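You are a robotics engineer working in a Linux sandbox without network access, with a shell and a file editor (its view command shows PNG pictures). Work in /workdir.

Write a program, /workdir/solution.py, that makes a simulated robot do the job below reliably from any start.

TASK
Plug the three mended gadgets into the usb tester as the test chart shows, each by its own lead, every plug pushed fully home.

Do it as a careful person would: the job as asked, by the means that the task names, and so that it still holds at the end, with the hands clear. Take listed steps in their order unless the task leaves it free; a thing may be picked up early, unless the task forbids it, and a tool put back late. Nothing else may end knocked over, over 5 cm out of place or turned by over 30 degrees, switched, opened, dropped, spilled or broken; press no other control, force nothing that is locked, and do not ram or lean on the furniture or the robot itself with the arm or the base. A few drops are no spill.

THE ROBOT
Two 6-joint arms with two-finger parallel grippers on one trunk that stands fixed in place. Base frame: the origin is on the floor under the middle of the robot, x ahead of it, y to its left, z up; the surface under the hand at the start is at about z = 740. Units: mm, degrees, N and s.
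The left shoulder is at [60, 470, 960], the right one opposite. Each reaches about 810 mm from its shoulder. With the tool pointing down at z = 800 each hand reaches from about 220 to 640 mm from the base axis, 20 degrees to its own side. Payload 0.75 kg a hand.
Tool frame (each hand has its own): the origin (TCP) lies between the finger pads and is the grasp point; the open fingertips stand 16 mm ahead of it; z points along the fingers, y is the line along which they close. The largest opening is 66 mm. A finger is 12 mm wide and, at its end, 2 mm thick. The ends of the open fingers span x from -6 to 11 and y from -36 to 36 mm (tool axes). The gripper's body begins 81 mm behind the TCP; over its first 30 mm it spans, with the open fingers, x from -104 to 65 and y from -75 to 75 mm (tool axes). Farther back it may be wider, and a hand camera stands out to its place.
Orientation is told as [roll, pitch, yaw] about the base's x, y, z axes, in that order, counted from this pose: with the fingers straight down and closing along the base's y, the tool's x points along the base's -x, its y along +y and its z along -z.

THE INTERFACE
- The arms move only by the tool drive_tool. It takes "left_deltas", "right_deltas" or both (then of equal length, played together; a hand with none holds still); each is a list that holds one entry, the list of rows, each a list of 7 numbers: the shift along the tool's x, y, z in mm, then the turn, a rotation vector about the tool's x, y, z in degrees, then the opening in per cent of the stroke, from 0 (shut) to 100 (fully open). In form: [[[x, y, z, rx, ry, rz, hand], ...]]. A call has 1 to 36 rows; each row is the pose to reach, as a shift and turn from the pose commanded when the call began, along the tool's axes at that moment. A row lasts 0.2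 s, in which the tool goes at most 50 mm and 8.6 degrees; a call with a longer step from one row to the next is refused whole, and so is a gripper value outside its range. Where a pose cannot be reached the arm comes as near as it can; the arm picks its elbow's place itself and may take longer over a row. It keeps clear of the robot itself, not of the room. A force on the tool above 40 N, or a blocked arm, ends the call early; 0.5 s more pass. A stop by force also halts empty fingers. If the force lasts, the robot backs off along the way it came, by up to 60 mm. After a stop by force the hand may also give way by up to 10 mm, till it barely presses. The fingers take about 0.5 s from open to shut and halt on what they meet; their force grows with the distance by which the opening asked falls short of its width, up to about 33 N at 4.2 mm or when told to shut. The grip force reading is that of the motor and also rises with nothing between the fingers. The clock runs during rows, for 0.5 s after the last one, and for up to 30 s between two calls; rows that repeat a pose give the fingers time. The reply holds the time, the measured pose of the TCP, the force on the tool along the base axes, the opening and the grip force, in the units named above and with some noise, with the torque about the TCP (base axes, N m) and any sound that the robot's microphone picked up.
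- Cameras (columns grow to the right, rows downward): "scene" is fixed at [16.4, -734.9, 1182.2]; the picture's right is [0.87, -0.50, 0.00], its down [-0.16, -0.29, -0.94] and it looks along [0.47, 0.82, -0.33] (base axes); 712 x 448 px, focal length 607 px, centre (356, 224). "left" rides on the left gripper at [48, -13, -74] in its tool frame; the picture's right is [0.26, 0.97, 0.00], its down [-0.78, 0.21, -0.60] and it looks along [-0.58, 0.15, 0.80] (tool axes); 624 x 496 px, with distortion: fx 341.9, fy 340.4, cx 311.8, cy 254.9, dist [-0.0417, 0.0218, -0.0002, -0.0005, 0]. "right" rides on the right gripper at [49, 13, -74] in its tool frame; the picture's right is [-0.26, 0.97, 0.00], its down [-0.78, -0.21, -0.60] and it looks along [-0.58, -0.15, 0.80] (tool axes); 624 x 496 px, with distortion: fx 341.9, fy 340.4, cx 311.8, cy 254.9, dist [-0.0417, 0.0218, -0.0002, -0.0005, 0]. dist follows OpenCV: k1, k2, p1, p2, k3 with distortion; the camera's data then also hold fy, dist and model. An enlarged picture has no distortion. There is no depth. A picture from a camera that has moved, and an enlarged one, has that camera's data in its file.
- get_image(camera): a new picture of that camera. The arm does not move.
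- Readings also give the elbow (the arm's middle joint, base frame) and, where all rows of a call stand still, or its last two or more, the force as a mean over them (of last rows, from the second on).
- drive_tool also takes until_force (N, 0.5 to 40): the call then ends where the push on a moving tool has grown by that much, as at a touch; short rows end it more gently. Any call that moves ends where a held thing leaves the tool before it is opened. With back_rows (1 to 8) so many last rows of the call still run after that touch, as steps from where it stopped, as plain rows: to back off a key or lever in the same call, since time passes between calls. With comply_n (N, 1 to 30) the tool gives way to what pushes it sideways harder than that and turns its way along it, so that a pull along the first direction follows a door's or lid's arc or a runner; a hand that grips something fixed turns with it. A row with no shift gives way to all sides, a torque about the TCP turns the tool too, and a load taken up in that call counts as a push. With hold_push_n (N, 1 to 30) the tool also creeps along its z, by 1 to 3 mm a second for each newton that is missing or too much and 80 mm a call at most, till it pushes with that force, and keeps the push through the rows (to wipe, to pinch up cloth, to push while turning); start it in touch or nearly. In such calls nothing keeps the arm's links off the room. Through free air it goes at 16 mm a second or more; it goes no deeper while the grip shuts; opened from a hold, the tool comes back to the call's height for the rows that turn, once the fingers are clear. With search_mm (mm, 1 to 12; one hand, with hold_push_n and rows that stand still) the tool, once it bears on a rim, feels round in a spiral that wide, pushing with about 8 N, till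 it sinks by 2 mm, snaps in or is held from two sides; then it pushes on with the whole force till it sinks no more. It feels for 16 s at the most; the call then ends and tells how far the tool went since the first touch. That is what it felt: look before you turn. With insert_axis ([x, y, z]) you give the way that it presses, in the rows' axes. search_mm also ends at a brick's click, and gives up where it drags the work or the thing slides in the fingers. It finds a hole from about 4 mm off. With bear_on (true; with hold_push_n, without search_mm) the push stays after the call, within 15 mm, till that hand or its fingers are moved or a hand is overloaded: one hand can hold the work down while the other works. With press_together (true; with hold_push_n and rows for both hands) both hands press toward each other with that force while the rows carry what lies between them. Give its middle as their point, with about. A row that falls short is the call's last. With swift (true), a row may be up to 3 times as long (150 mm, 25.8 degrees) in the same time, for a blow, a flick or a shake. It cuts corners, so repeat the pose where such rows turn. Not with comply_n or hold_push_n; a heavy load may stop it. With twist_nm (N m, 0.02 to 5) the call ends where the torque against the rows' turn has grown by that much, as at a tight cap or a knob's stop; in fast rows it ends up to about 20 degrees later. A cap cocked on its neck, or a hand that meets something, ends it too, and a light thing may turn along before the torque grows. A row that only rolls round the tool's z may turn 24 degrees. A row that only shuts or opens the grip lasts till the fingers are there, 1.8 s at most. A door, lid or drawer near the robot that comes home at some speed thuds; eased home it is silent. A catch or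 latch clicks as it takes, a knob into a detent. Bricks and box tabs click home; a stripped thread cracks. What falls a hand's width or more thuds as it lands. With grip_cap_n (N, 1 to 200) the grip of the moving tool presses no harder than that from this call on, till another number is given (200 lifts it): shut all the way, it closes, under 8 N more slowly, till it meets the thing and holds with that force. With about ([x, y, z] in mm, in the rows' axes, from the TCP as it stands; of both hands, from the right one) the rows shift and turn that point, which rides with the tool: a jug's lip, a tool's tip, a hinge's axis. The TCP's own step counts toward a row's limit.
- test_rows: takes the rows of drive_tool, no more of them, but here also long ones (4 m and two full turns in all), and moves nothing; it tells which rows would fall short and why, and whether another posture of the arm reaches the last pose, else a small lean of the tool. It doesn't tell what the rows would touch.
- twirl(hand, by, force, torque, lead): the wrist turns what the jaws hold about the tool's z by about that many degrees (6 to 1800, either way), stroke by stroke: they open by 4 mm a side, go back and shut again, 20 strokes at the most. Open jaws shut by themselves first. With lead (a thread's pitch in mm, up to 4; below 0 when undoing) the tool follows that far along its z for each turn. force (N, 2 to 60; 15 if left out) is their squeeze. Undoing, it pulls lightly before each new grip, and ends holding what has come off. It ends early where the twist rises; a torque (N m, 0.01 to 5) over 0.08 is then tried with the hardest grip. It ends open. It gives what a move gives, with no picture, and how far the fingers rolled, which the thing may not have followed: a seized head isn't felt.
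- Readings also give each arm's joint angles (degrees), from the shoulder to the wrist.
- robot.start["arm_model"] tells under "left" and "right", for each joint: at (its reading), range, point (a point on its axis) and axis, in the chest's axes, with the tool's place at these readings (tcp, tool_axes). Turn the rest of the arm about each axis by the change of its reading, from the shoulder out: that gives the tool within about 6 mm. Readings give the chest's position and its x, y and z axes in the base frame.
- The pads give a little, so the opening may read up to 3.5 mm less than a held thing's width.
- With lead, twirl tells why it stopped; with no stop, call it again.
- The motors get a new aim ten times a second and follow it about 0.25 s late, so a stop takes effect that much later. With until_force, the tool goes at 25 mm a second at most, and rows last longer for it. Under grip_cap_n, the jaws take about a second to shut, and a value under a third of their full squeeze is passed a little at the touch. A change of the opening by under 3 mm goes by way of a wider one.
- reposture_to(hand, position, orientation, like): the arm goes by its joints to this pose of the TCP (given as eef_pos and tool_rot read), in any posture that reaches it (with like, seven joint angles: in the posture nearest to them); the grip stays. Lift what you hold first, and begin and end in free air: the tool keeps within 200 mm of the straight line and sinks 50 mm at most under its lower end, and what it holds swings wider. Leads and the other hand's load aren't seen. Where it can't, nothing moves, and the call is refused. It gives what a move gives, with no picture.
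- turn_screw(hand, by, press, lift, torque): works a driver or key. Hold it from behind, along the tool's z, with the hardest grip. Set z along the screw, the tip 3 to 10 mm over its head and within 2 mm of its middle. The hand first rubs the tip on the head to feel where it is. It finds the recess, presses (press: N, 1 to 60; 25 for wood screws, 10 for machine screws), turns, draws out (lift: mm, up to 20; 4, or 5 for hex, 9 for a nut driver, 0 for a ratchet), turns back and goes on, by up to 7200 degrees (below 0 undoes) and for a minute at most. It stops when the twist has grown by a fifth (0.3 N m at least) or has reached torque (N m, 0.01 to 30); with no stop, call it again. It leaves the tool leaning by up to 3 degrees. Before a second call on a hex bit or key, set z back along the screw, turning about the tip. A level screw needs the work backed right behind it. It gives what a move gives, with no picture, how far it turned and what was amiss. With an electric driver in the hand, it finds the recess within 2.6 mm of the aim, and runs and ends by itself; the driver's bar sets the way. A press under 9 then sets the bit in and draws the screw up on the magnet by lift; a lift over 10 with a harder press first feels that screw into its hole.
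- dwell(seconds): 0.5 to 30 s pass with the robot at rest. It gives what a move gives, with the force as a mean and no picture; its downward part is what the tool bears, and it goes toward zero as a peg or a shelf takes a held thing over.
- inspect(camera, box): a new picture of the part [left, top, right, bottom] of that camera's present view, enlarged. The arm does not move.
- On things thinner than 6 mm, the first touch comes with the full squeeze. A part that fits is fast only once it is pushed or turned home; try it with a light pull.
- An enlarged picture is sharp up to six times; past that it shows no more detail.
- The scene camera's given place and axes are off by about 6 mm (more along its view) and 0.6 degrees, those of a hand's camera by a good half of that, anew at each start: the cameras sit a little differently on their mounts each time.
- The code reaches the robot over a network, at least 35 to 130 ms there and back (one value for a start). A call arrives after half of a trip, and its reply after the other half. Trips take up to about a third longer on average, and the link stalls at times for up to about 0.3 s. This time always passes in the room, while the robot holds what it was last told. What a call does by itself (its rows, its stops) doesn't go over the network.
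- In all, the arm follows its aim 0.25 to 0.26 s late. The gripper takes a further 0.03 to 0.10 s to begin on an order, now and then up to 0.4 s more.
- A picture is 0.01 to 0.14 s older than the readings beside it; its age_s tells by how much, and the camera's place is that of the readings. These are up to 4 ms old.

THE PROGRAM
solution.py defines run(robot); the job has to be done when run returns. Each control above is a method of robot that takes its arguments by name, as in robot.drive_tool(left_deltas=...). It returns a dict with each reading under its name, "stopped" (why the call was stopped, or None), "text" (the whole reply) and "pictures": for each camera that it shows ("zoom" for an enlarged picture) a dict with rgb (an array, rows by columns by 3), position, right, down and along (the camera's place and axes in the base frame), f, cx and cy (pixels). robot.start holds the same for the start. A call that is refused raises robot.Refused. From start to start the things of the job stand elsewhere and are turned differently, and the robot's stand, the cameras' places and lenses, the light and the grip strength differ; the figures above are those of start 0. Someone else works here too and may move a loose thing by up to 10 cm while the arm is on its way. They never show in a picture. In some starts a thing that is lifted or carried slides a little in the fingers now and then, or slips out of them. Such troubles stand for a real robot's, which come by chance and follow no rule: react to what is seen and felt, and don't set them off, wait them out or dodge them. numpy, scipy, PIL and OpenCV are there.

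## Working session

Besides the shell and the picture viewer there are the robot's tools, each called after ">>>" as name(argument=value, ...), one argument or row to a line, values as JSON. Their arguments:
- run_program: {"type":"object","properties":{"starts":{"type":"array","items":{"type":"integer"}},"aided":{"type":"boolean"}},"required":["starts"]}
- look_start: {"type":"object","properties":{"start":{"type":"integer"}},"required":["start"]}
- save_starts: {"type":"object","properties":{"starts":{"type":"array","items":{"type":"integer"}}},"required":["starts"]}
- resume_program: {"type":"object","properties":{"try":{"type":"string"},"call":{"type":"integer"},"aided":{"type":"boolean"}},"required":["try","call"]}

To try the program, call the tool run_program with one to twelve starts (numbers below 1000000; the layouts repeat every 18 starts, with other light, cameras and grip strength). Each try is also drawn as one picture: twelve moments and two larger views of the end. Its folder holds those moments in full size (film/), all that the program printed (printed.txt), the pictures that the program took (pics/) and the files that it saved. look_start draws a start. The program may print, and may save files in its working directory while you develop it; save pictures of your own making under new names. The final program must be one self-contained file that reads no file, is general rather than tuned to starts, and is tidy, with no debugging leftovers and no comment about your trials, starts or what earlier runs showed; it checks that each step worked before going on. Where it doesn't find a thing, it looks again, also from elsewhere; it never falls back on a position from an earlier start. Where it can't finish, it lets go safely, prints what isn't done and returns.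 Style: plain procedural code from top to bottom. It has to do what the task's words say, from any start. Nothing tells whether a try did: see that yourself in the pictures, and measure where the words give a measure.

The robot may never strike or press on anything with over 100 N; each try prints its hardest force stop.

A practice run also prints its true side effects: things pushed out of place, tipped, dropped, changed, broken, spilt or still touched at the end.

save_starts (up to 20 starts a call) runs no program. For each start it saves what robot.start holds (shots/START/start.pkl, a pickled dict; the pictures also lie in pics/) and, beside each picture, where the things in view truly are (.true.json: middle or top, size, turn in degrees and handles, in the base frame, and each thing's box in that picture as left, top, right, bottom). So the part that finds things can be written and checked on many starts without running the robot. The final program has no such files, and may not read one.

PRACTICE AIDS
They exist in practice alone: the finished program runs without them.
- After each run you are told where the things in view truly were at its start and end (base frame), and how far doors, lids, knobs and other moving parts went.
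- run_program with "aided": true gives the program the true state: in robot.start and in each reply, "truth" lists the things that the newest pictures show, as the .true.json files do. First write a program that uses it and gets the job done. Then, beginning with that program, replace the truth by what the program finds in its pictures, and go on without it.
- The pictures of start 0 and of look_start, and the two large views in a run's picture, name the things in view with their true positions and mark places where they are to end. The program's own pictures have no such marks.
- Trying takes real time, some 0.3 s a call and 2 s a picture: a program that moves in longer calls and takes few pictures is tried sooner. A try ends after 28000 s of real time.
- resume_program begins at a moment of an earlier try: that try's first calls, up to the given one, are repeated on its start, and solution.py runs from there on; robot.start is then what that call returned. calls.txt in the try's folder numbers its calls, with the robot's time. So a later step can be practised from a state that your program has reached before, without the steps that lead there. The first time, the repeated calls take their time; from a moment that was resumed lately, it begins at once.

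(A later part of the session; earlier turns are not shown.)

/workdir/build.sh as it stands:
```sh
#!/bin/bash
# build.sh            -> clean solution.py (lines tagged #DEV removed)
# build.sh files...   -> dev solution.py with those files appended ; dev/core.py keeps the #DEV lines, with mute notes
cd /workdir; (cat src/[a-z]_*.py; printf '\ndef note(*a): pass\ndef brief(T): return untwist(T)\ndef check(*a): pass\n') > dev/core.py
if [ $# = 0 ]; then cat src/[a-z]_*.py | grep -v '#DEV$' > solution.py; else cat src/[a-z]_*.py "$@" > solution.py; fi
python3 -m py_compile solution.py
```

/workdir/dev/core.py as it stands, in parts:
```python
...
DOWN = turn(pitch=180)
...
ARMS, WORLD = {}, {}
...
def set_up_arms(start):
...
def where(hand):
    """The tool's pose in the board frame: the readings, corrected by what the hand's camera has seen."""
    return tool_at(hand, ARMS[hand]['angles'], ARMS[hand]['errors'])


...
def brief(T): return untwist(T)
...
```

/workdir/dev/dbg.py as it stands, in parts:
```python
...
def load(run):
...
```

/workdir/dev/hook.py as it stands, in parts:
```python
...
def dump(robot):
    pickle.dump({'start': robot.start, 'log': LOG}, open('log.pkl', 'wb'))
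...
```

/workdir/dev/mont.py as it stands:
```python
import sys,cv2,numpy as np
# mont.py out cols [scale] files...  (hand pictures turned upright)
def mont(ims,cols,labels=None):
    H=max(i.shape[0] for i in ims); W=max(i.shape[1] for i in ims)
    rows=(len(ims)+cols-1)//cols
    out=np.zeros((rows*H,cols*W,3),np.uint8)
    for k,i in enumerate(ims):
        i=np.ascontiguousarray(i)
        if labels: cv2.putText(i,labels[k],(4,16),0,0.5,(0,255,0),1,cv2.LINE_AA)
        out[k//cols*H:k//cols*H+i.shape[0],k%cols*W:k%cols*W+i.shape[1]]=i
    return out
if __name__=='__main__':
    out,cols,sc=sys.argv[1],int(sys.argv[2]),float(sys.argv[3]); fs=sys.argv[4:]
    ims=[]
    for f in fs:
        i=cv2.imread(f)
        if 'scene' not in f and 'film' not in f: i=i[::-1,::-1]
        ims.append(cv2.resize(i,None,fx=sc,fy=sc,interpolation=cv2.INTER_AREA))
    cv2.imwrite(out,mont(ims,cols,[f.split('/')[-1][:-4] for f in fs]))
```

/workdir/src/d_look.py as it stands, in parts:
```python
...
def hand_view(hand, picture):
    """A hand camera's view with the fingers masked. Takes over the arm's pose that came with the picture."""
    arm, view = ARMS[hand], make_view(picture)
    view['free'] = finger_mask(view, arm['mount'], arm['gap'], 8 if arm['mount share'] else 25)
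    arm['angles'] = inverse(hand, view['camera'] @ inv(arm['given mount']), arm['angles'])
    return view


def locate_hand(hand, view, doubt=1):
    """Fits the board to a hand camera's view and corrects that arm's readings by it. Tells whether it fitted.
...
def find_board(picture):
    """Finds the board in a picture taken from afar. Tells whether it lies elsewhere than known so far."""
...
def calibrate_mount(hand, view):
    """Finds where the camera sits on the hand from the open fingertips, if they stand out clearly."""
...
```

View /workdir/runs/029_start156/film.png

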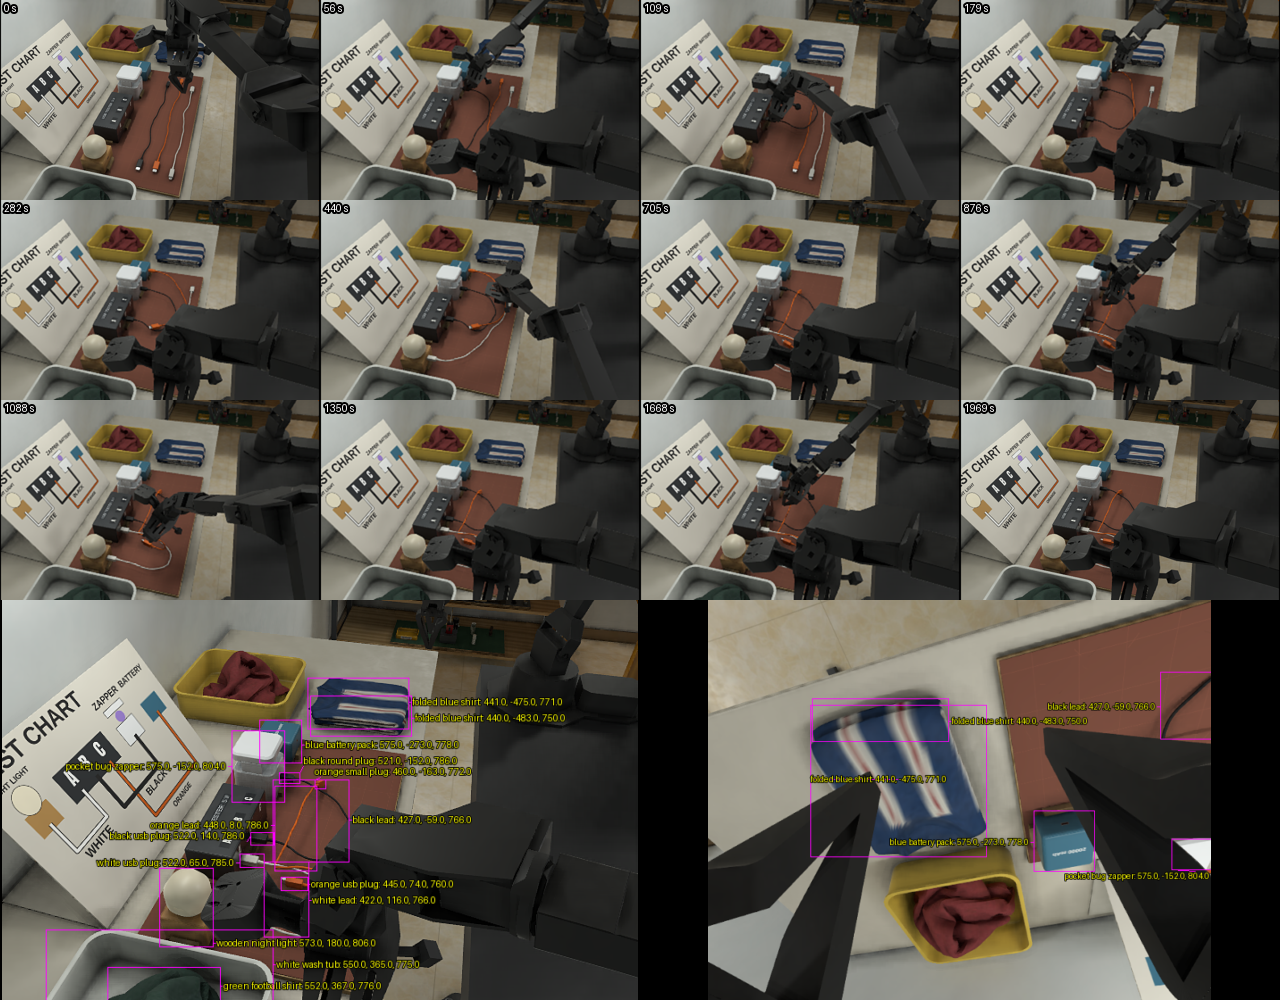

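```bash
cd /workdir; ls runs/029_start156; sed -n 95,175p runs/029_start156/calls.txt | cut -c1-200; ls runs/029_start156/pics | head -100 | tr '\n' ' '
```

```text
calls.txt
film
film.png
pics
printed.txt
solution.py
95 193.4 s drive_tool
96 194.8 s drive_tool
97 196.3 s drive_tool
98 197.7 s drive_tool
99 199.2 s drive_tool
100 200.4 s drive_tool
101 202.1 s drive_tool
102 203.9 s drive_tool
103 206.9 s drive_tool
104 209.8 s drive_tool
105 209.9 s get_image
106 212.6 s drive_tool
107 212.7 s get_image
108 216.8 s drive_tool
109 221.1 s drive_tool
110 222.9 s drive_tool
111 223.1 s get_image
112 226.3 s drive_tool
113 227.9 s drive_tool
114 228.1 s get_image
115 228.6 s inspect
116 233.5 s drive_tool
117 235.1 s drive_tool
118 237.0 s drive_tool
119 239.1 s drive_tool
120 239.2 s get_image
121 243.2 s inspect
122 247.3 s drive_tool
123 250.4 s drive_tool
124 250.5 s get_image
125 252.8 s drive_tool
126 252.9 s get_image
127 255.3 s drive_tool
128 255.4 s get_image
129 259.3 s drive_tool
130 262.7 s drive_tool
131 262.9 s get_image
132 266.2 s drive_tool
133 268.2 s drive_tool
134 268.3 s get_image
135 272.3 s drive_tool
136 272.4 s get_image
137 278.2 s inspect
138 282.3 s drive_tool
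139 285.8 s drive_tool
140 285.9 s get_image
141 290.3 s drive_tool
142 294.4 s drive_tool
143 296.2 s drive_tool
144 296.3 s get_image
145 300.3 s drive_tool
146 300.5 s get_image
147 305.7 s inspect
148 309.8 s drive_tool
149 313.2 s drive_tool
150 313.4 s get_image
151 318.1 s drive_tool
152 322.1 s drive_tool
153 324.0 s drive_tool
154 324.1 s get_image
155 327.9 s drive_tool
156 328.1 s get_image
157 336.2 s inspect
158 340.4 s drive_tool
159 343.9 s drive_tool
160 344.0 s get_image
161 348.5 s drive_tool
162 352.5 s drive_tool
163 354.4 s drive_tool
164 354.5 s get_image
165 359.5 s drive_tool
166 362.2 s drive_tool
167 362.3 s get_image
168 367.2 s drive_tool
169 369.1 s drive_tool
170 369.2 s get_image
171 372.4 s drive_tool
172 374.1 s drive_tool
173 374.2 s get_image
174 374.7 s inspect
175 380.8 s drive_tool
000_left.json 000_left.png 000_right.json 000_right.png 000_scene.json 000_scene.png 001_left.json 001_left.png 002_right.json 002_right.png 006_left.json 006_left.png 010_right.json 010_right.png 013_right.json 013_right.png 017_right.json 017_right.png 024_right.json 024_right.png 025_zoom.json 025_zoom.png 028_right.json 028_right.png 030_right.json 030_right.png 031_zoom.json 031_zoom.png 034_right.json 034_right.png 053_left.json 053_left.png 057_left.json 057_left.png 061_left.json 061_left.png 062_zoom.json 062_zoom.png 065_left.json 065_left.png 067_left.json 067_left.png 068_zoom.json 068_zoom.png 071_left.json 071_left.png 074_left.json 074_left.png 076_left.json 076_left.png 093_right.json 093_right.png 097_right.json 097_right.png 100_right.json 100_right.png 101_zoom.json 101_zoom.png 104_right.json 104_right.png 107_right.json 107_right.png 108_zoom.json 108_zoom.png 110_right.json 110_right.png 113_right.json 113_right.png 115_right.json 115_right.png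 118_right.json 118_right.png 131_left.json 131_left.png 134_left.json 134_left.png 138_right.json 138_right.png 142_right.json 142_right.png 143_zoom.json 143_zoom.png 149_right.json 149_right.png 150_zoom.json 150_zoom.png 153_left.json 153_left.png 156_left.json 156_left.png 158_left.json 158_left.png 161_right.json 161_right.png 165_right.json 165_right.png 167_right.json 167_right.png 168_zoom.json 168_zoom.png 
```

```bash
cd /workdir; P=runs/029_start156/pics; python3 dev/mont.py v/a.png 3 0.8 $P/{131_left,134_left,138_right,142_right,143_zoom,149_right,150_zoom,153_left,156_left,158_left,161_right,165_right}.png; ls $P/*.png | sed -n 50,110p | xargs -n1 basename | tr '\n' ' '
```

```text
168_zoom.png 172_left.png 176_right.png 179_right.png 180_zoom.png 183_left.png 188_right.png 190_right.png 191_zoom.png 195_left.png 200_right.png 203_left.png 206_left.png 210_left.png 211_zoom.png 213_left.png 216_left.png 217_zoom.png 220_left.png 222_left.png 235_right.png 237_right.png 241_left.png 246_left.png 247_zoom.png 249_left.png 252_left.png 253_zoom.png 256_left.png 258_left.png 261_left.png 263_left.png 277_left.png 279_left.png 281_left.png 285_right.png 286_zoom.png 288_right.png 289_zoom.png 291_right.png 292_zoom.png 294_right.png 296_right.png 298_right.png 301_right.png 304_right.png 305_zoom.png 307_right.png 310_right.png 312_right.png 313_zoom.png 315_right.png 319_right.png 321_right.png 322_zoom.png 324_right.png 327_right.png 330_right.png 331_zoom.png 333_right.png 336_right.png 
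```

View /workdir/v/a.png

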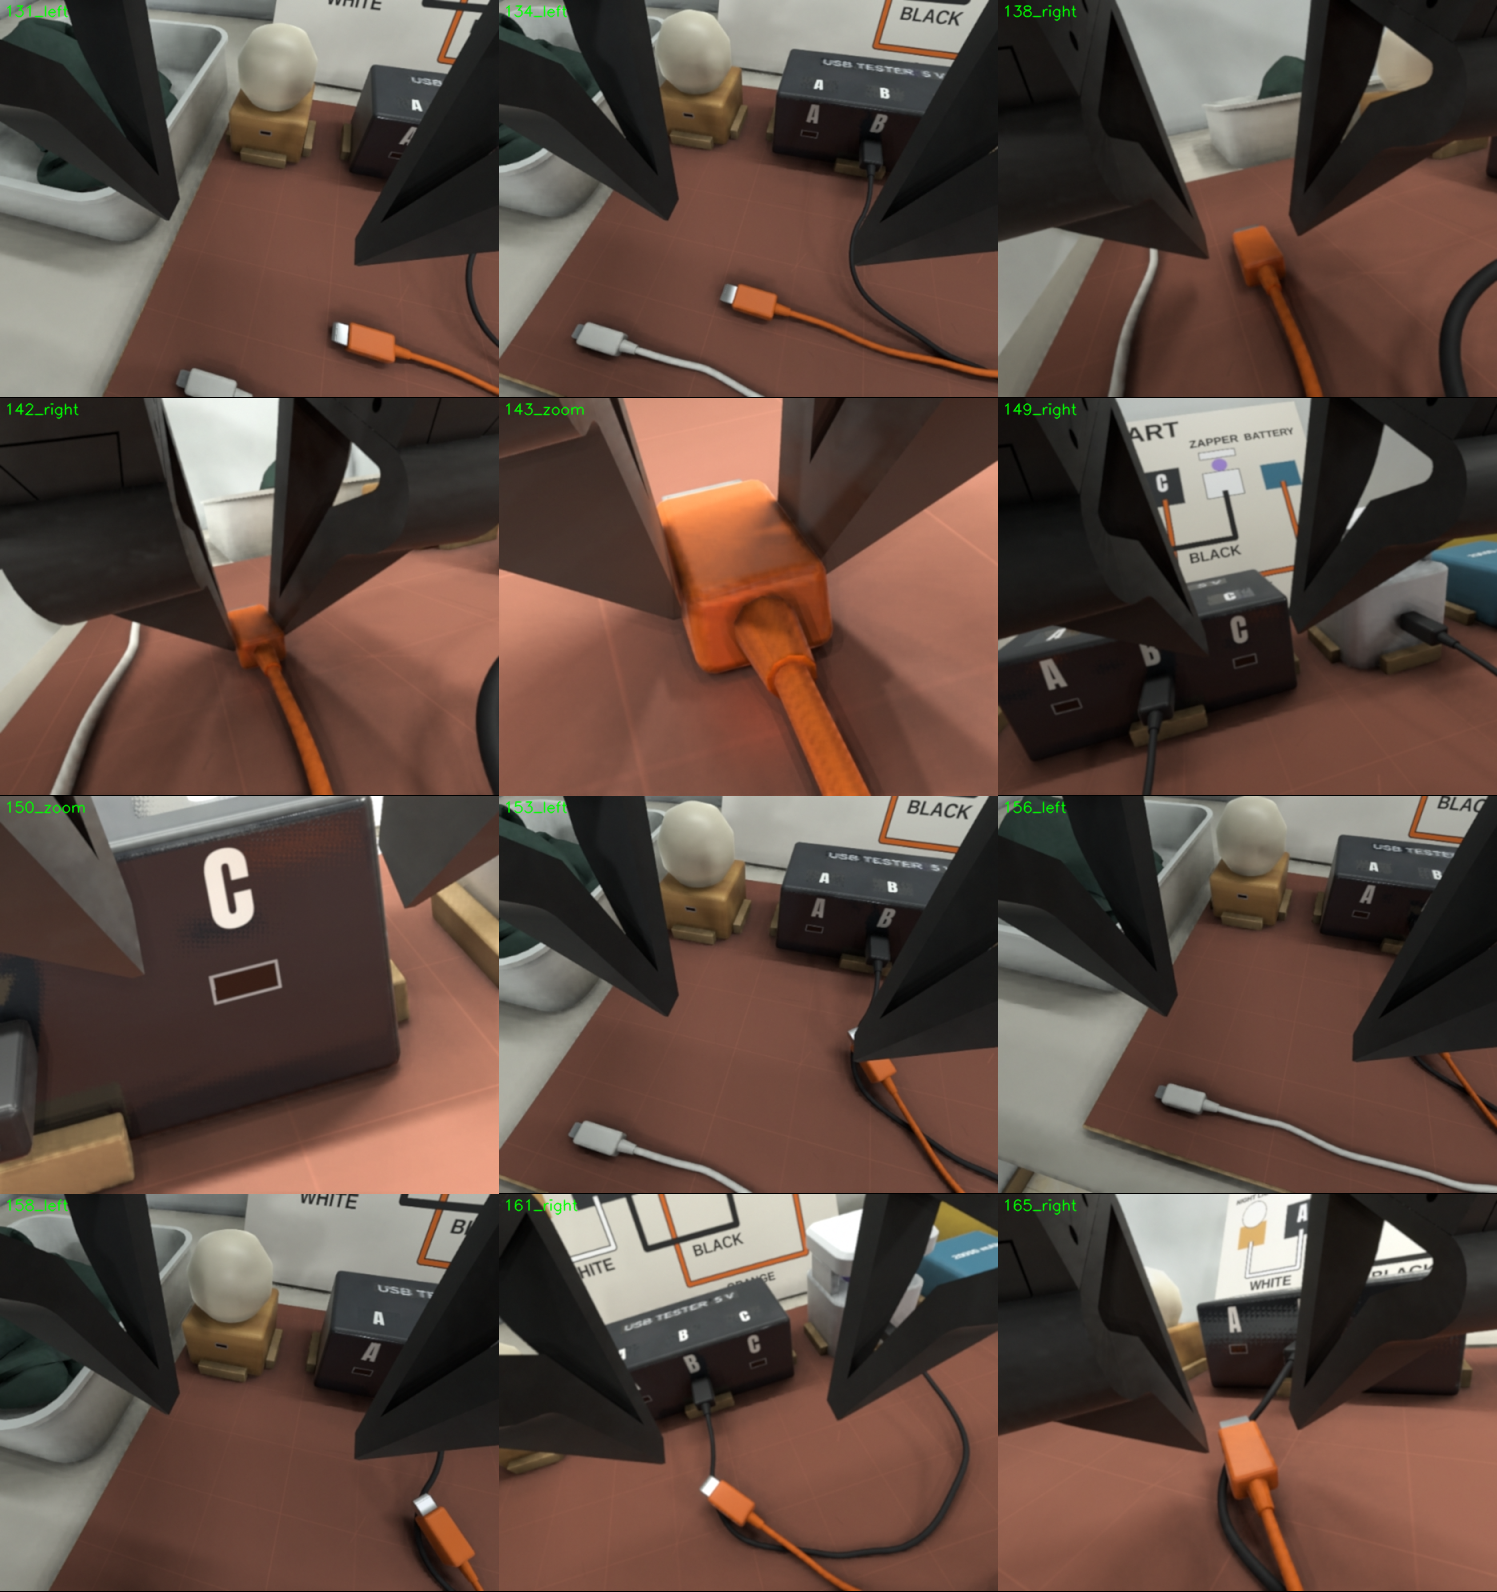

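```bash
cd /workdir; P=runs/029_start156/pics; python3 dev/mont.py v/a.png 4 0.6 $P/{176_right,188_right,200_right,203_left,206_left,213_left,235_right,237_right,241_left,246_left,249_left,252_left,277_left,279_left,281_left,285_right,288_right,291_right,294_right,296_right}.png
```

```text
(no output)
```

View /workdir/v/a.png

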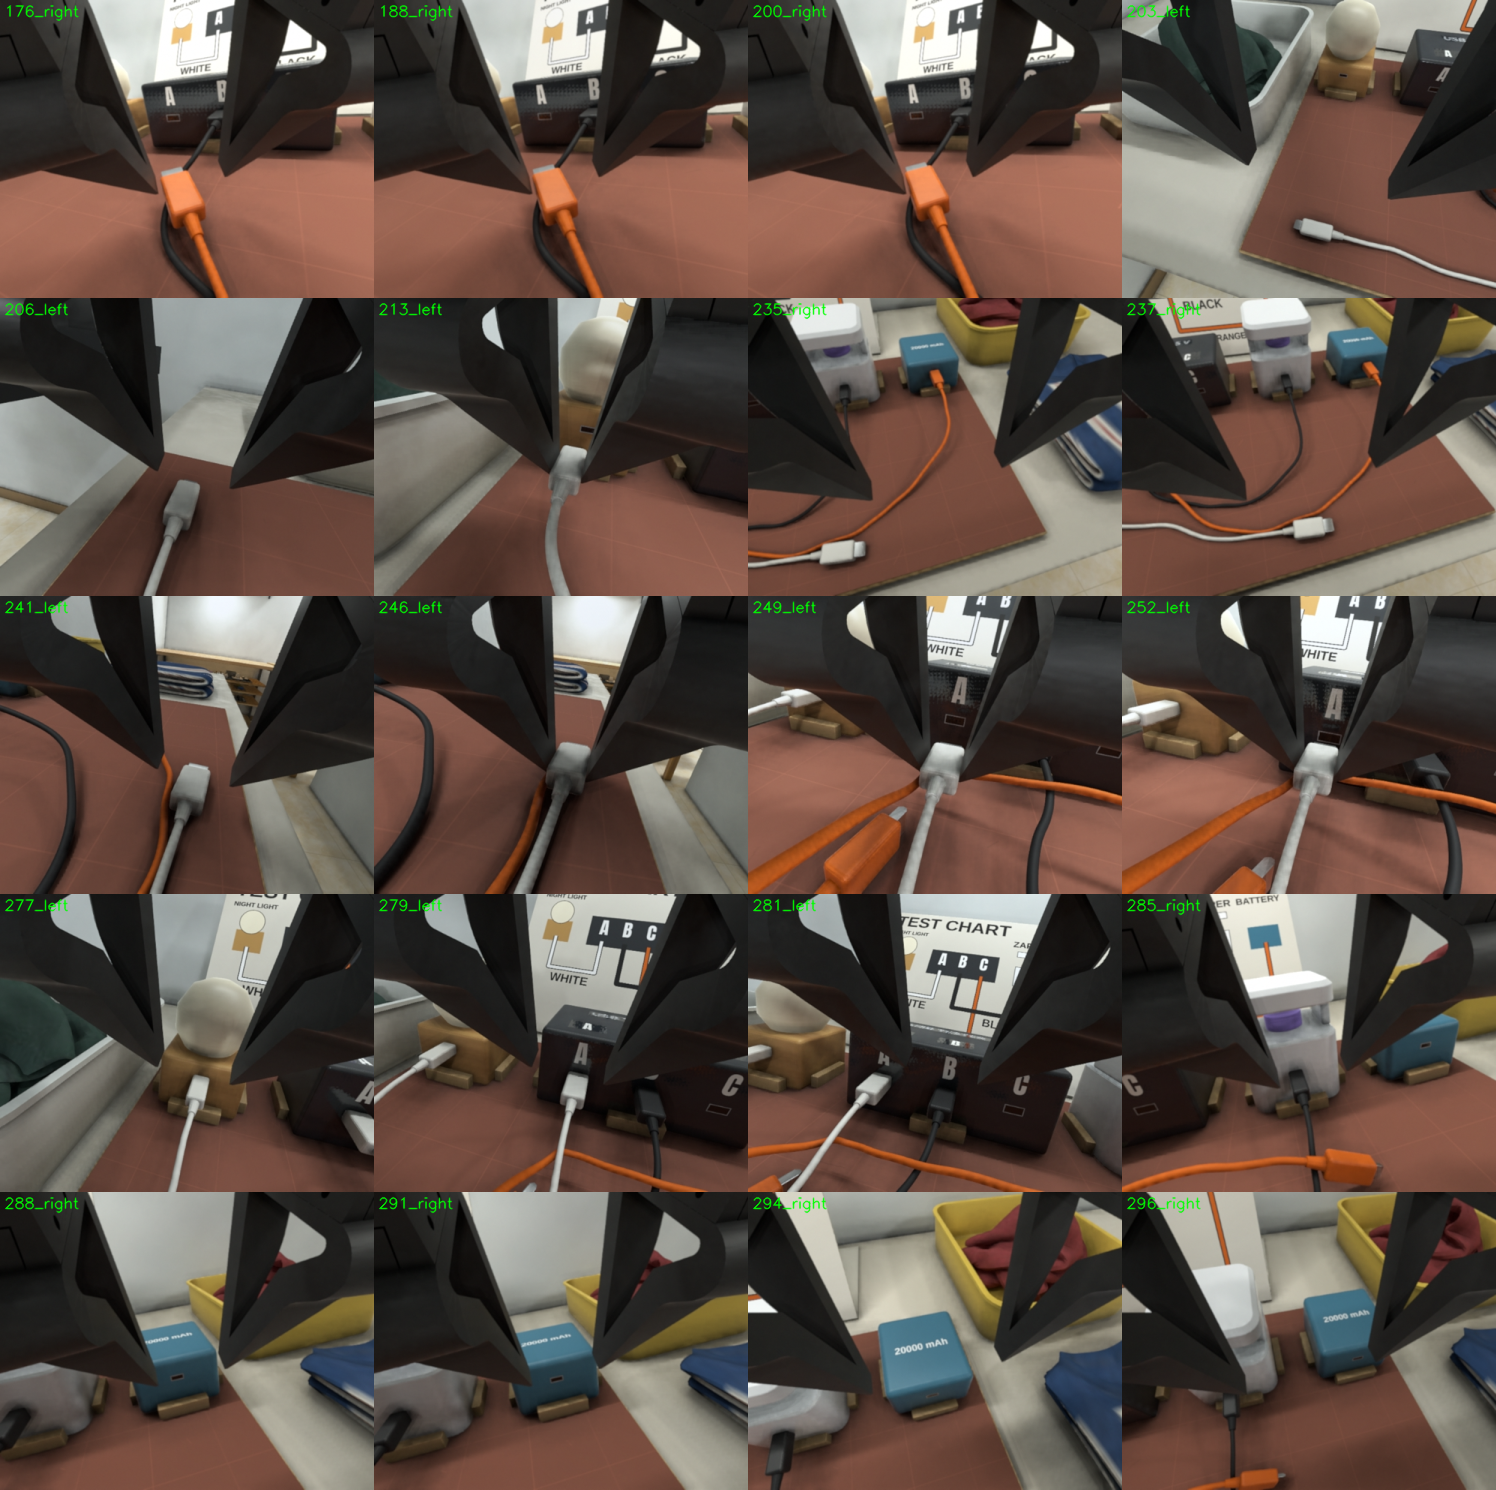

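```bash
cd /workdir; ls runs/022_start129 runs/023_start129; cat runs/*/log.txt | grep -E '  held [0-9]' | awk '{print $3}' | sort -n | uniq -c | awk '{printf "%s:%s ",$2,$1}'; echo; grep -H WIDE runs/*/log.txt | head -20
```

```text
runs/022_start129:
calls.txt
film
film.png
log.pkl
log.txt
pics
printed.txt
solution.py

runs/023_start129:
calls.txt
film
film.png
log.pkl
log.txt
pics
printed.txt
solution.py
10.4:4 10.5:2 10.6:14 10.7:17 10.8:31 10.9:46 11.0:34 11.1:16 11.2:8 11.3:1 11.5:10 11.6:23 11.7:61 11.8:92 11.9:97 12.0:65 12.1:28 12.2:5 12.3:6 14.3:2 14.4:1 14.5:6 14.6:35 14.7:65 14.8:101 14.9:107 15.0:101 15.1:54 15.2:25 15.3:6 15.4:4 15.5:2 
```

```bash
cd /workdir; tail -30 runs/023_start129/solution.py; ls runs | grep -E '^02[0-3]'; cat dev/faults3.py; python3 - <<'EOF'
import pickle,glob,numpy as np
L=pickle.load(open('runs/028_start144/log.pkl','rb'))
print(L['start'].keys()); 
t=[t for t in L['start']['truth'] if 'orange' in t['name']]
for x in t: print(x)
EOF
```

```text
    r = robot.dwell(seconds=0.5); take_reading(r)
    for h in HANDS:
        ARMS[h]['command'] = forward(h, ARMS[h]['angles'] + SAG)[0]
        ARMS[h]['opening'] = ARMS[h]['gap']
    look_down(robot, -90, 100, 150)
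    def truth(tag):
        for t in robot.truth:
            if 'black usb' in t['name'] or 'tester' in t['name']: note(tag, t['name'], t['centre'], t['yaw'], t['tilt'])
    hand, G = socket_grasp('port B')
    P = check_socket(robot, 'black', 'port B'); note('SEEN', brief(P)); truth('first')
    S = seat('port B')
    move(robot, hand, [shift(z=25) @ S @ G], speed=15)
    lower_onto(robot, hand, S @ G, np.array([0, 0, 8., 0, 0, 0]))
    grip(robot, hand, 0)
    C = ARMS[hand]['command'].copy()
    Pv = WORLD['board'] @ S @ shift(HALF_BODY + 4)
    Pv = shift(*(C[:3, 3] - (WORLD['board'] @ S @ G)[:3, 3])) @ Pv
    for a in (-3, -6, -9, -12):
        r = drive(robot, hand, [Pv @ turn(yaw=a) @ inv(Pv) @ C], speed=3, rest=3)
        take_picture(robot, hand); note(a, r.get('heard'), force_on(hand, r), r[hand + '_wrist_torque']); truth('turned')
    relax(robot, hand)
    free_hands(robot, lay_down=False)
    P = check_socket(robot, 'black', 'port B'); note('SEEN', P is not None and brief(P)); truth('released')
    view = look(robot, 'left'); look_closely(robot, 'left', view, apply(seat('port B'), [(-20, 0, 0), (20, 0, 0)]))
    WORLD['snapped'] = WORLD['latched'] >= 6
    press_home(robot, 'port B', P)
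    free_hands(robot, lay_down=False)
    P = check_socket(robot, 'black', 'port B'); note('SEEN', P is not None and brief(P)); truth('pressed')
    view = look(robot, 'left'); look_closely(robot, 'left', view, apply(seat('port B'), [(-20, 0, 0), (20, 0, 0)]))
    clear_hands(robot)
022_start129
023_start129

# ---- development: turns each latched plug askew before letting go of it
_free_hands = free_hands
TURNED = set()
def free_hands(robot, lay_down=True):
    seed = int(abs(robot.start['left_eef_pos'][0] * 10 + robot.start['right_eef_pos'][1] * 1000))
    for hand in HANDS:
        new = WORLD['done'] - TURNED
        if not lay_down and new and ARMS[hand]['opening'] == 0:
            socket = new.pop(); TURNED.add(socket)
            rng = np.random.default_rng(seed + len(TURNED))
            angle = rng.choice([-1, 1]) * rng.uniform(6, 10)
            C = ARMS[hand]['command'].copy()
            Pv = C @ inv(where(hand)) @ seat(socket) @ shift(HALF_BODY + 3)
            r = drive(robot, hand, [Pv @ turn(yaw=angle) @ inv(Pv) @ C], speed=3, rest=3)
            relax(robot, hand)
            note('TURNED', socket, round(angle, 1), r.get('heard'))
    return _free_hands(robot, lay_down)
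dict_keys(['stopped', 'text', 't', 'left_eef_pos', 'left_tool_rot', 'left_contact_force', 'left_wrist_torque', 'left_finger_gap', 'left_finger_force', 'left_joint angles', 'left_elbow', 'right_eef_pos', 'right_tool_rot', 'right_contact_force', 'right_wrist_torque', 'right_finger_gap', 'right_finger_force', 'right_joint angles', 'right_elbow', 'chest position', 'chest axes', 'truth', 'pictures', 'arm_model'])
{'name': 'orange lead', 'centre': [405.0, -63.0, 754.0], 'corners': [[409.0, -252.0, 757.0], [403.0, 128.0, 757.0], [403.0, 128.0, 757.0], [409.0, -252.0, 757.0]], 'top_z': 757.0}
{'name': 'orange usb plug', 'centre': [403.0, 149.0, 757.0], 'size': [16.0, 11.0, 47.0], 'yaw': 1.0, 'tilt': 90, 'foot_top_z': [752.0, 763.0]}
{'name': 'orange small plug', 'centre': [409.0, -273.0, 757.0], 'size': [13.0, 10.0, 44.0], 'yaw': -179.0, 'tilt': 90, 'foot_top_z': [752.0, 762.0]}
```

>>> save_starts(
  starts=[156],
)

```text
shots/156: start.pkl, pics/000_scene.true.json, pics/000_right.true.json, pics/000_left.true.json
```

```bash
cd /workdir; mkdir -p data/156; cp runs/029_start156/pics/{00[0126],010,134,138,15[368],16[15],17[26],24[16],29[468],30[17],31[059]}_* data/156/; cat data/156/161_right.json; sed -n '/^def trial/,+12p' runs/023_start129/solution.py; python3 - <<'EOF'
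import glob
calls=[l.split() for l in open('runs/029_start156/calls.txt')]
pc=[c for c in calls if c[-1] in('get_image','inspect')]
fs=sorted(f for f in glob.glob('runs/029_start156/pics/*.png') if '/000_' not in f)
print(len(pc),len(fs)); print([(c[0],f.split('/')[-1][:-4]) for c,f in zip(pc,fs)][36:90])
EOF
```

```text
{"position": [364.5, -11.4, 946.9], "right": [0.2728, 0.9427, 0.1923], "down": [0.6798, -0.3303, 0.6548], "along": [0.6807, -0.0479, -0.7309], "f": 341.9, "cx": 311.8, "cy": 254.9, "fy": 340.4, "dist": [-0.0417, 0.0218, -0.0002, -0.0005, 0], "model": "radial", "age_s": 0.04}def trial(robot):
    start = pickle.load(open('/workdir/shots/129/start.pkl', 'rb'))
    set_up_arms(start)
    WORLD.update(plugs={}, tried=set(), done={s for _, s in ENDS}, snapped=False, latched=6)
    find_board(start['pictures']['scene'])
    r = robot.dwell(seconds=0.5); take_reading(r)
    for h in HANDS:
        ARMS[h]['command'] = forward(h, ARMS[h]['angles'] + SAG)[0]
        ARMS[h]['opening'] = ARMS[h]['gap']
    look_down(robot, -90, 100, 150)
    def truth(tag):
        for t in robot.truth:
            if 'black usb' in t['name'] or 'tester' in t['name']: note(tag, t['name'], t['centre'], t['yaw'], t['tilt'])
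331 331
[('114', '142_right'), ('115', '143_zoom'), ('120', '149_right'), ('121', '150_zoom'), ('124', '153_left'), ('126', '156_left'), ('128', '158_left'), ('131', '161_right'), ('134', '165_right'), ('136', '167_right'), ('137', '168_zoom'), ('140', '172_left'), ('144', '176_right'), ('146', '179_right'), ('147', '180_zoom'), ('150', '183_left'), ('154', '188_right'), ('156', '190_right'), ('157', '191_zoom'), ('160', '195_left'), ('164', '200_right'), ('167', '203_left'), ('170', '206_left'), ('173', '210_left'), ('174', '211_zoom'), ('176', '213_left'), ('179', '216_left'), ('180', '217_zoom'), ('182', '220_left'), ('184', '222_left'), ('196', '235_right'), ('198', '237_right'), ('202', '241_left'), ('206', '246_left'), ('207', '247_zoom'), ('209', '249_left'), ('212', '252_left'), ('213', '253_zoom'), ('215', '256_left'), ('217', '258_left'), ('219', '261_left'), ('221', '263_left'), ('234', '277_left'), ('236', '279_left'), ('238', '281_left'), ('241', '285_right'), ('242', '286_zoom'), ('244', '288_right'), ('245', '289_zoom'), ('247', '291_right'), ('248', '292_zoom'), ('250', '294_right'), ('252', '296_right'), ('254', '298_right')]
```

```bash
cd /workdir; cat > solution.py <<'EOF'
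def run(robot):
    print({k: v for k, v in robot.start.items() if 'finger' in k})
    r = robot.dwell(seconds=1)
    print({k: v for k, v in r.items() if 'finger' in k})
    r = robot.get_image(camera='left')
    robot.inspect(camera='left', box=[200, 130, 420, 305])
    for t in r.get('truth', []):
        if 'plug' in t['name']: print(t)
EOF
python3 dev/mont.py v/a.png 2 1 runs/029_start156/pics/{241_left,246_left,247_zoom,253_zoom}.png
```

```text
(no output)
```

>>> resume_program(
  try="029_start156",
  call=205,
  aided=true,
)

```text
start 156: the program ran to its end; ended at 441 s after 3 calls; force stops 0; side effects: white plug a is still touched; orange lead is still touched; picture: runs/031_start156/film.png
truly, at the start (base frame, mm): white lead middle [344.0, -26.0, 754.0]; white small plug middle [345.0, 169.0, 757.0], turned 0.0 degrees; white usb plug middle [343.0, -223.0, 757.0], turned 180.0 degrees; orange lead middle [393.0, -57.0, 754.0]; orange usb plug middle [395.0, 155.0, 757.0], turned 0.0 degrees; orange small plug middle [393.0, -267.0, 757.0], turned 180.0 degrees; black lead middle [443.0, -36.0, 754.0]; black usb plug middle [445.0, 160.0, 757.0], turned 0.0 degrees; black round plug middle [443.0, -233.0, 758.0], turned 180.0 degrees; brown work board middle [479.0, -47.0, 752.0], turned -90.0 degrees; usb tester middle [574.0, 15.0, 787.0], turned -90.0 degrees; wooden night light middle [570.0, 181.0, 806.0], turned -90.0 degrees; pocket bug zapper middle [574.0, -152.0, 804.0], turned -90.0 degrees; blue battery pack middle [573.0, -273.0, 778.0], turned -90.0 degrees; folded blue shirt middle [441.0, -475.0, 771.0], turned -89.0 degrees; folded blue shirt middle [440.0, -483.0, 750.0], turned -91.0 degrees
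truly, at the end (base frame, mm): white lead middle [404.0, 47.0, 762.0]; white small plug middle [521.0, 180.0, 785.0], turned -90.0 degrees; white usb plug middle [339.0, -137.0, 758.0], turned 173.0 degrees; orange lead middle [394.0, -155.0, 762.0]; orange usb plug middle [419.0, 28.0, 761.0], turned -33.0 degrees; orange small plug middle [519.0, -273.0, 786.0], turned -90.0 degrees; black lead middle [427.0, -64.0, 766.0]; black usb plug middle [521.0, 14.0, 786.0], turned -90.0 degrees; black round plug middle [521.0, -152.0, 786.0], turned -90.0 degrees; brown work board middle [480.0, -47.0, 752.0], turned -90.0 degrees; pocket bug zapper middle [575.0, -152.0, 804.0], turned -90.0 degrees; blue battery pack middle [575.0, -273.0, 778.0], turned -90.0 degrees; usb tester middle [576.0, 14.0, 787.0], turned -90.0 degrees; folded blue shirt middle [441.0, -475.0, 771.0], turned -89.0 degrees; folded blue shirt middle [440.0, -483.0, 750.0], turned -91.0 degrees; wooden night light middle [572.0, 180.0, 806.0], turned -90.0 degrees
{'left_finger_gap': 15.5, 'left_finger_force': 24.4, 'right_finger_gap': 66.2, 'right_finger_force': 0.0}
{'left_finger_gap': 16.1, 'left_finger_force': 27.6, 'right_finger_gap': 66.2, 'right_finger_force': 0.1}
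{'name': 'white small plug', 'centre': [521.0, 180.0, 785.0], 'size': [13.0, 10.0, 44.0], 'yaw': -90.0, 'tilt': 93, 'foot_top_z': [779.0, 791.0]}
{'name': 'white usb plug', 'centre': [339.0, -136.0, 758.0], 'size': [16.0, 11.0, 47.0], 'yaw': 173.0, 'tilt': 91, 'foot_top_z': [753.0, 764.0]}
{'name': 'orange usb plug', 'centre': [419.0, 28.0, 761.0], 'size': [16.0, 11.0, 47.0], 'yaw': -33.0, 'tilt': 90, 'foot_top_z': [752.0, 770.0]}
{'name': 'orange small plug', 'centre': [519.0, -273.0, 786.0], 'size': [13.0, 10.0, 44.0], 'yaw': -90.0, 'tilt': 90, 'foot_top_z': [781.0, 791.0]}
{'name': 'black usb plug', 'centre': [521.0, 14.0, 786.0], 'size': [16.0, 11.0, 47.0], 'yaw': -90.0, 'tilt': 91, 'foot_top_z': [780.0, 791.0]}
{'name': 'black round plug', 'centre': [521.0, -152.0, 786.0], 'size': [12.0, 12.0, 48.0], 'yaw': -90.0, 'tilt': 90, 'foot_top_z': [780.0, 792.0]}
```

View /workdir/v/a.png

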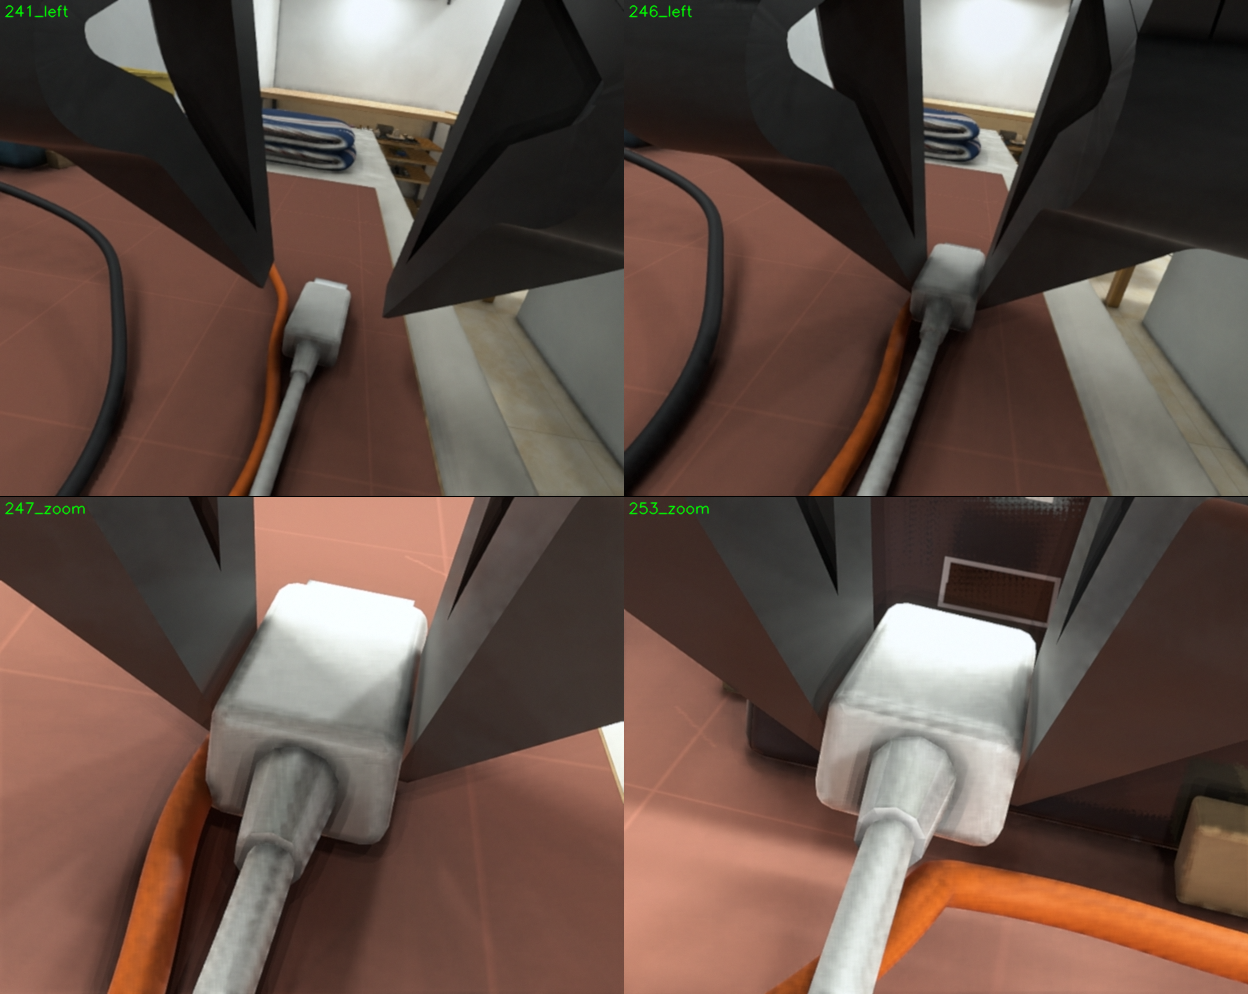

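```bash
cd /workdir; ./build.sh; cat > dev/a2.py <<'EOF'
from dbg import *
start=pickle.load(open('shots/156/start.pkl','rb'))
set_up_arms(start); WORLD.update(plugs={},done=set(),tried=set()); find_board(start['pictures']['scene'])
def pic(n):
    f=glob.glob(f'runs/029_start156/pics/{n:03d}_*.png')[0]; p=json.load(open(f[:-4]+'.json')); p['rgb']=np.array(Image.open(f).convert('RGB')); return f.split('_')[-1][:-4],p
out={}
for n,gap in [(1,66),(2,66),(6,66),(10,66),(13,66),(17,34),(53,66),(57,34),(93,66),(97,34),(131,66),(134,66),(138,34),(149,34),(153,66),(158,66),(161,66),(165,34),(172,66),(176,34),(203,66),(206,34),(235,66),(237,66),(241,34),(277,34),(285,34),(294,66),(296,66),(298,66),(301,34),(307,66),(310,34)]:
    hand,p=pic(n); ARMS[hand]['gap']=gap; v=hand_view(hand,p); ok=locate_hand(hand,v) or locate_hand(hand,v,3)
    if ok and n in(6,10): calibrate_mount(hand,v)
    print(n,hand,ok,round(v['fit']['share'],2),brief(where(hand)@DOWN))
    if ok: out[n]={k:v[k] for k in ('board',)}; out[n].update(hand=hand,gap=gap,mount=ARMS[hand]['mount'],p=p)
pickle.dump({k:out[k] for k in out if k>=134},open('data/156.pkl','wb'))
EOF
python3 dev/a2.py; python3 dev/mont.py v/a.png 4 .6 runs/029_start156/pics/{296_right,298_right,301_right,307_right,310_right,315_right,319_right,327_right}.png
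```

```text
1 left True 0.56 [-145.73  124.05  272.9    -2.76    3.32    0.16]
2 right True 0.4 [-138.9  -188.48  332.15   -1.19    1.31    1.95]
6 left True 0.63 [-89.57 146.36 154.04  -0.16   0.81   0.1 ]
10 right True 0.55 [ -87.55 -153.89  146.41   -0.24    0.46    0.09]
13 right True 0.57 [ -36.14 -188.05  128.46   -0.09    0.3    -0.2 ]
17 right True 0.58 [ -33.05 -180.52   39.79  -23.92  -23.37  -86.9 ]
53 left True 0.65 [-37.43 208.67 126.76  -0.03   0.38  -0.18]
57 left True 0.52 [-31.7  199.27  41.16  24.03 -22.91  88.64]
93 right True 0.6 [ -88.76 -224.08  131.43   -0.37    0.47    0.06]
97 right True 0.75 [ -83.24 -216.01   40.94  -24.08  -23.69  -88.09]
131 left True 0.63 [-85.41 203.41 128.    -0.26  -0.19  -0.44]
134 left True 0.62 [-91.11 126.75 128.13   0.48   0.35  -0.5 ]
138 right True 0.57 [-92.97 114.09  33.11  26.37 -25.71  84.73]
149 right True 0.36 [ -6.35  10.45  93.49   0.31 -35.45  -0.14]
153 left True 0.63 [-88.56 129.01 123.19   0.59   0.24   0.07]
158 left True 0.62 [-50.45 171.22 127.75   0.32   0.39  -0.03]
161 right True 0.53 [-59.52  29.54 125.21   8.67  -7.43  -0.2 ]
165 right True 0.51 [-46.5   54.67  39.3   11.46 -33.05  37.34]
172 left True 0.63 [-53.77  77.41 123.71  -6.29  -5.47  -0.15]
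176 right True 0.49 [-47.04  52.05  39.82  10.37 -33.48  34.93]
203 left True 0.68 [-135.31  219.18  126.34    0.16    0.34    0.18]
206 left True 0.82 [-133.68  210.38   40.49   23.72  -23.7    87.68]
235 right True 0.5 [-139.29 -176.93  129.68    0.11    0.11    0.04]
237 right True 0.48 [-138.05  -89.25  129.34   -0.23    0.04    0.24]
241 left True 0.63 [-138.32  -77.74   35.72  -24.22  -21.34  -94.56]
277 left True 0.44 [ -4.7  228.79  92.58  -0.32 -29.61  -0.09]
285 right True 0.44 [  -6.12 -108.21   85.77   -0.61  -29.45    0.03]
294 right True 0.46 [  40.91 -225.17  130.03    0.36    0.73   -0.37]
296 right True 0.43 [  15.25 -166.5   130.3    -0.25   -0.05    0.59]
298 right True 0.42 [ -20.99 -115.92  130.68   -0.24    0.32    0.2 ]
301 right True 0.4 [ -17.72 -125.78   41.03   19.76  -25.31   73.03]
307 right True 0.41 [ -16.49 -117.91  130.2    -0.27    0.23   -0.04]
310 right True 0.4 [ -17.86 -125.09   41.38   20.    -25.11   74.09]
```

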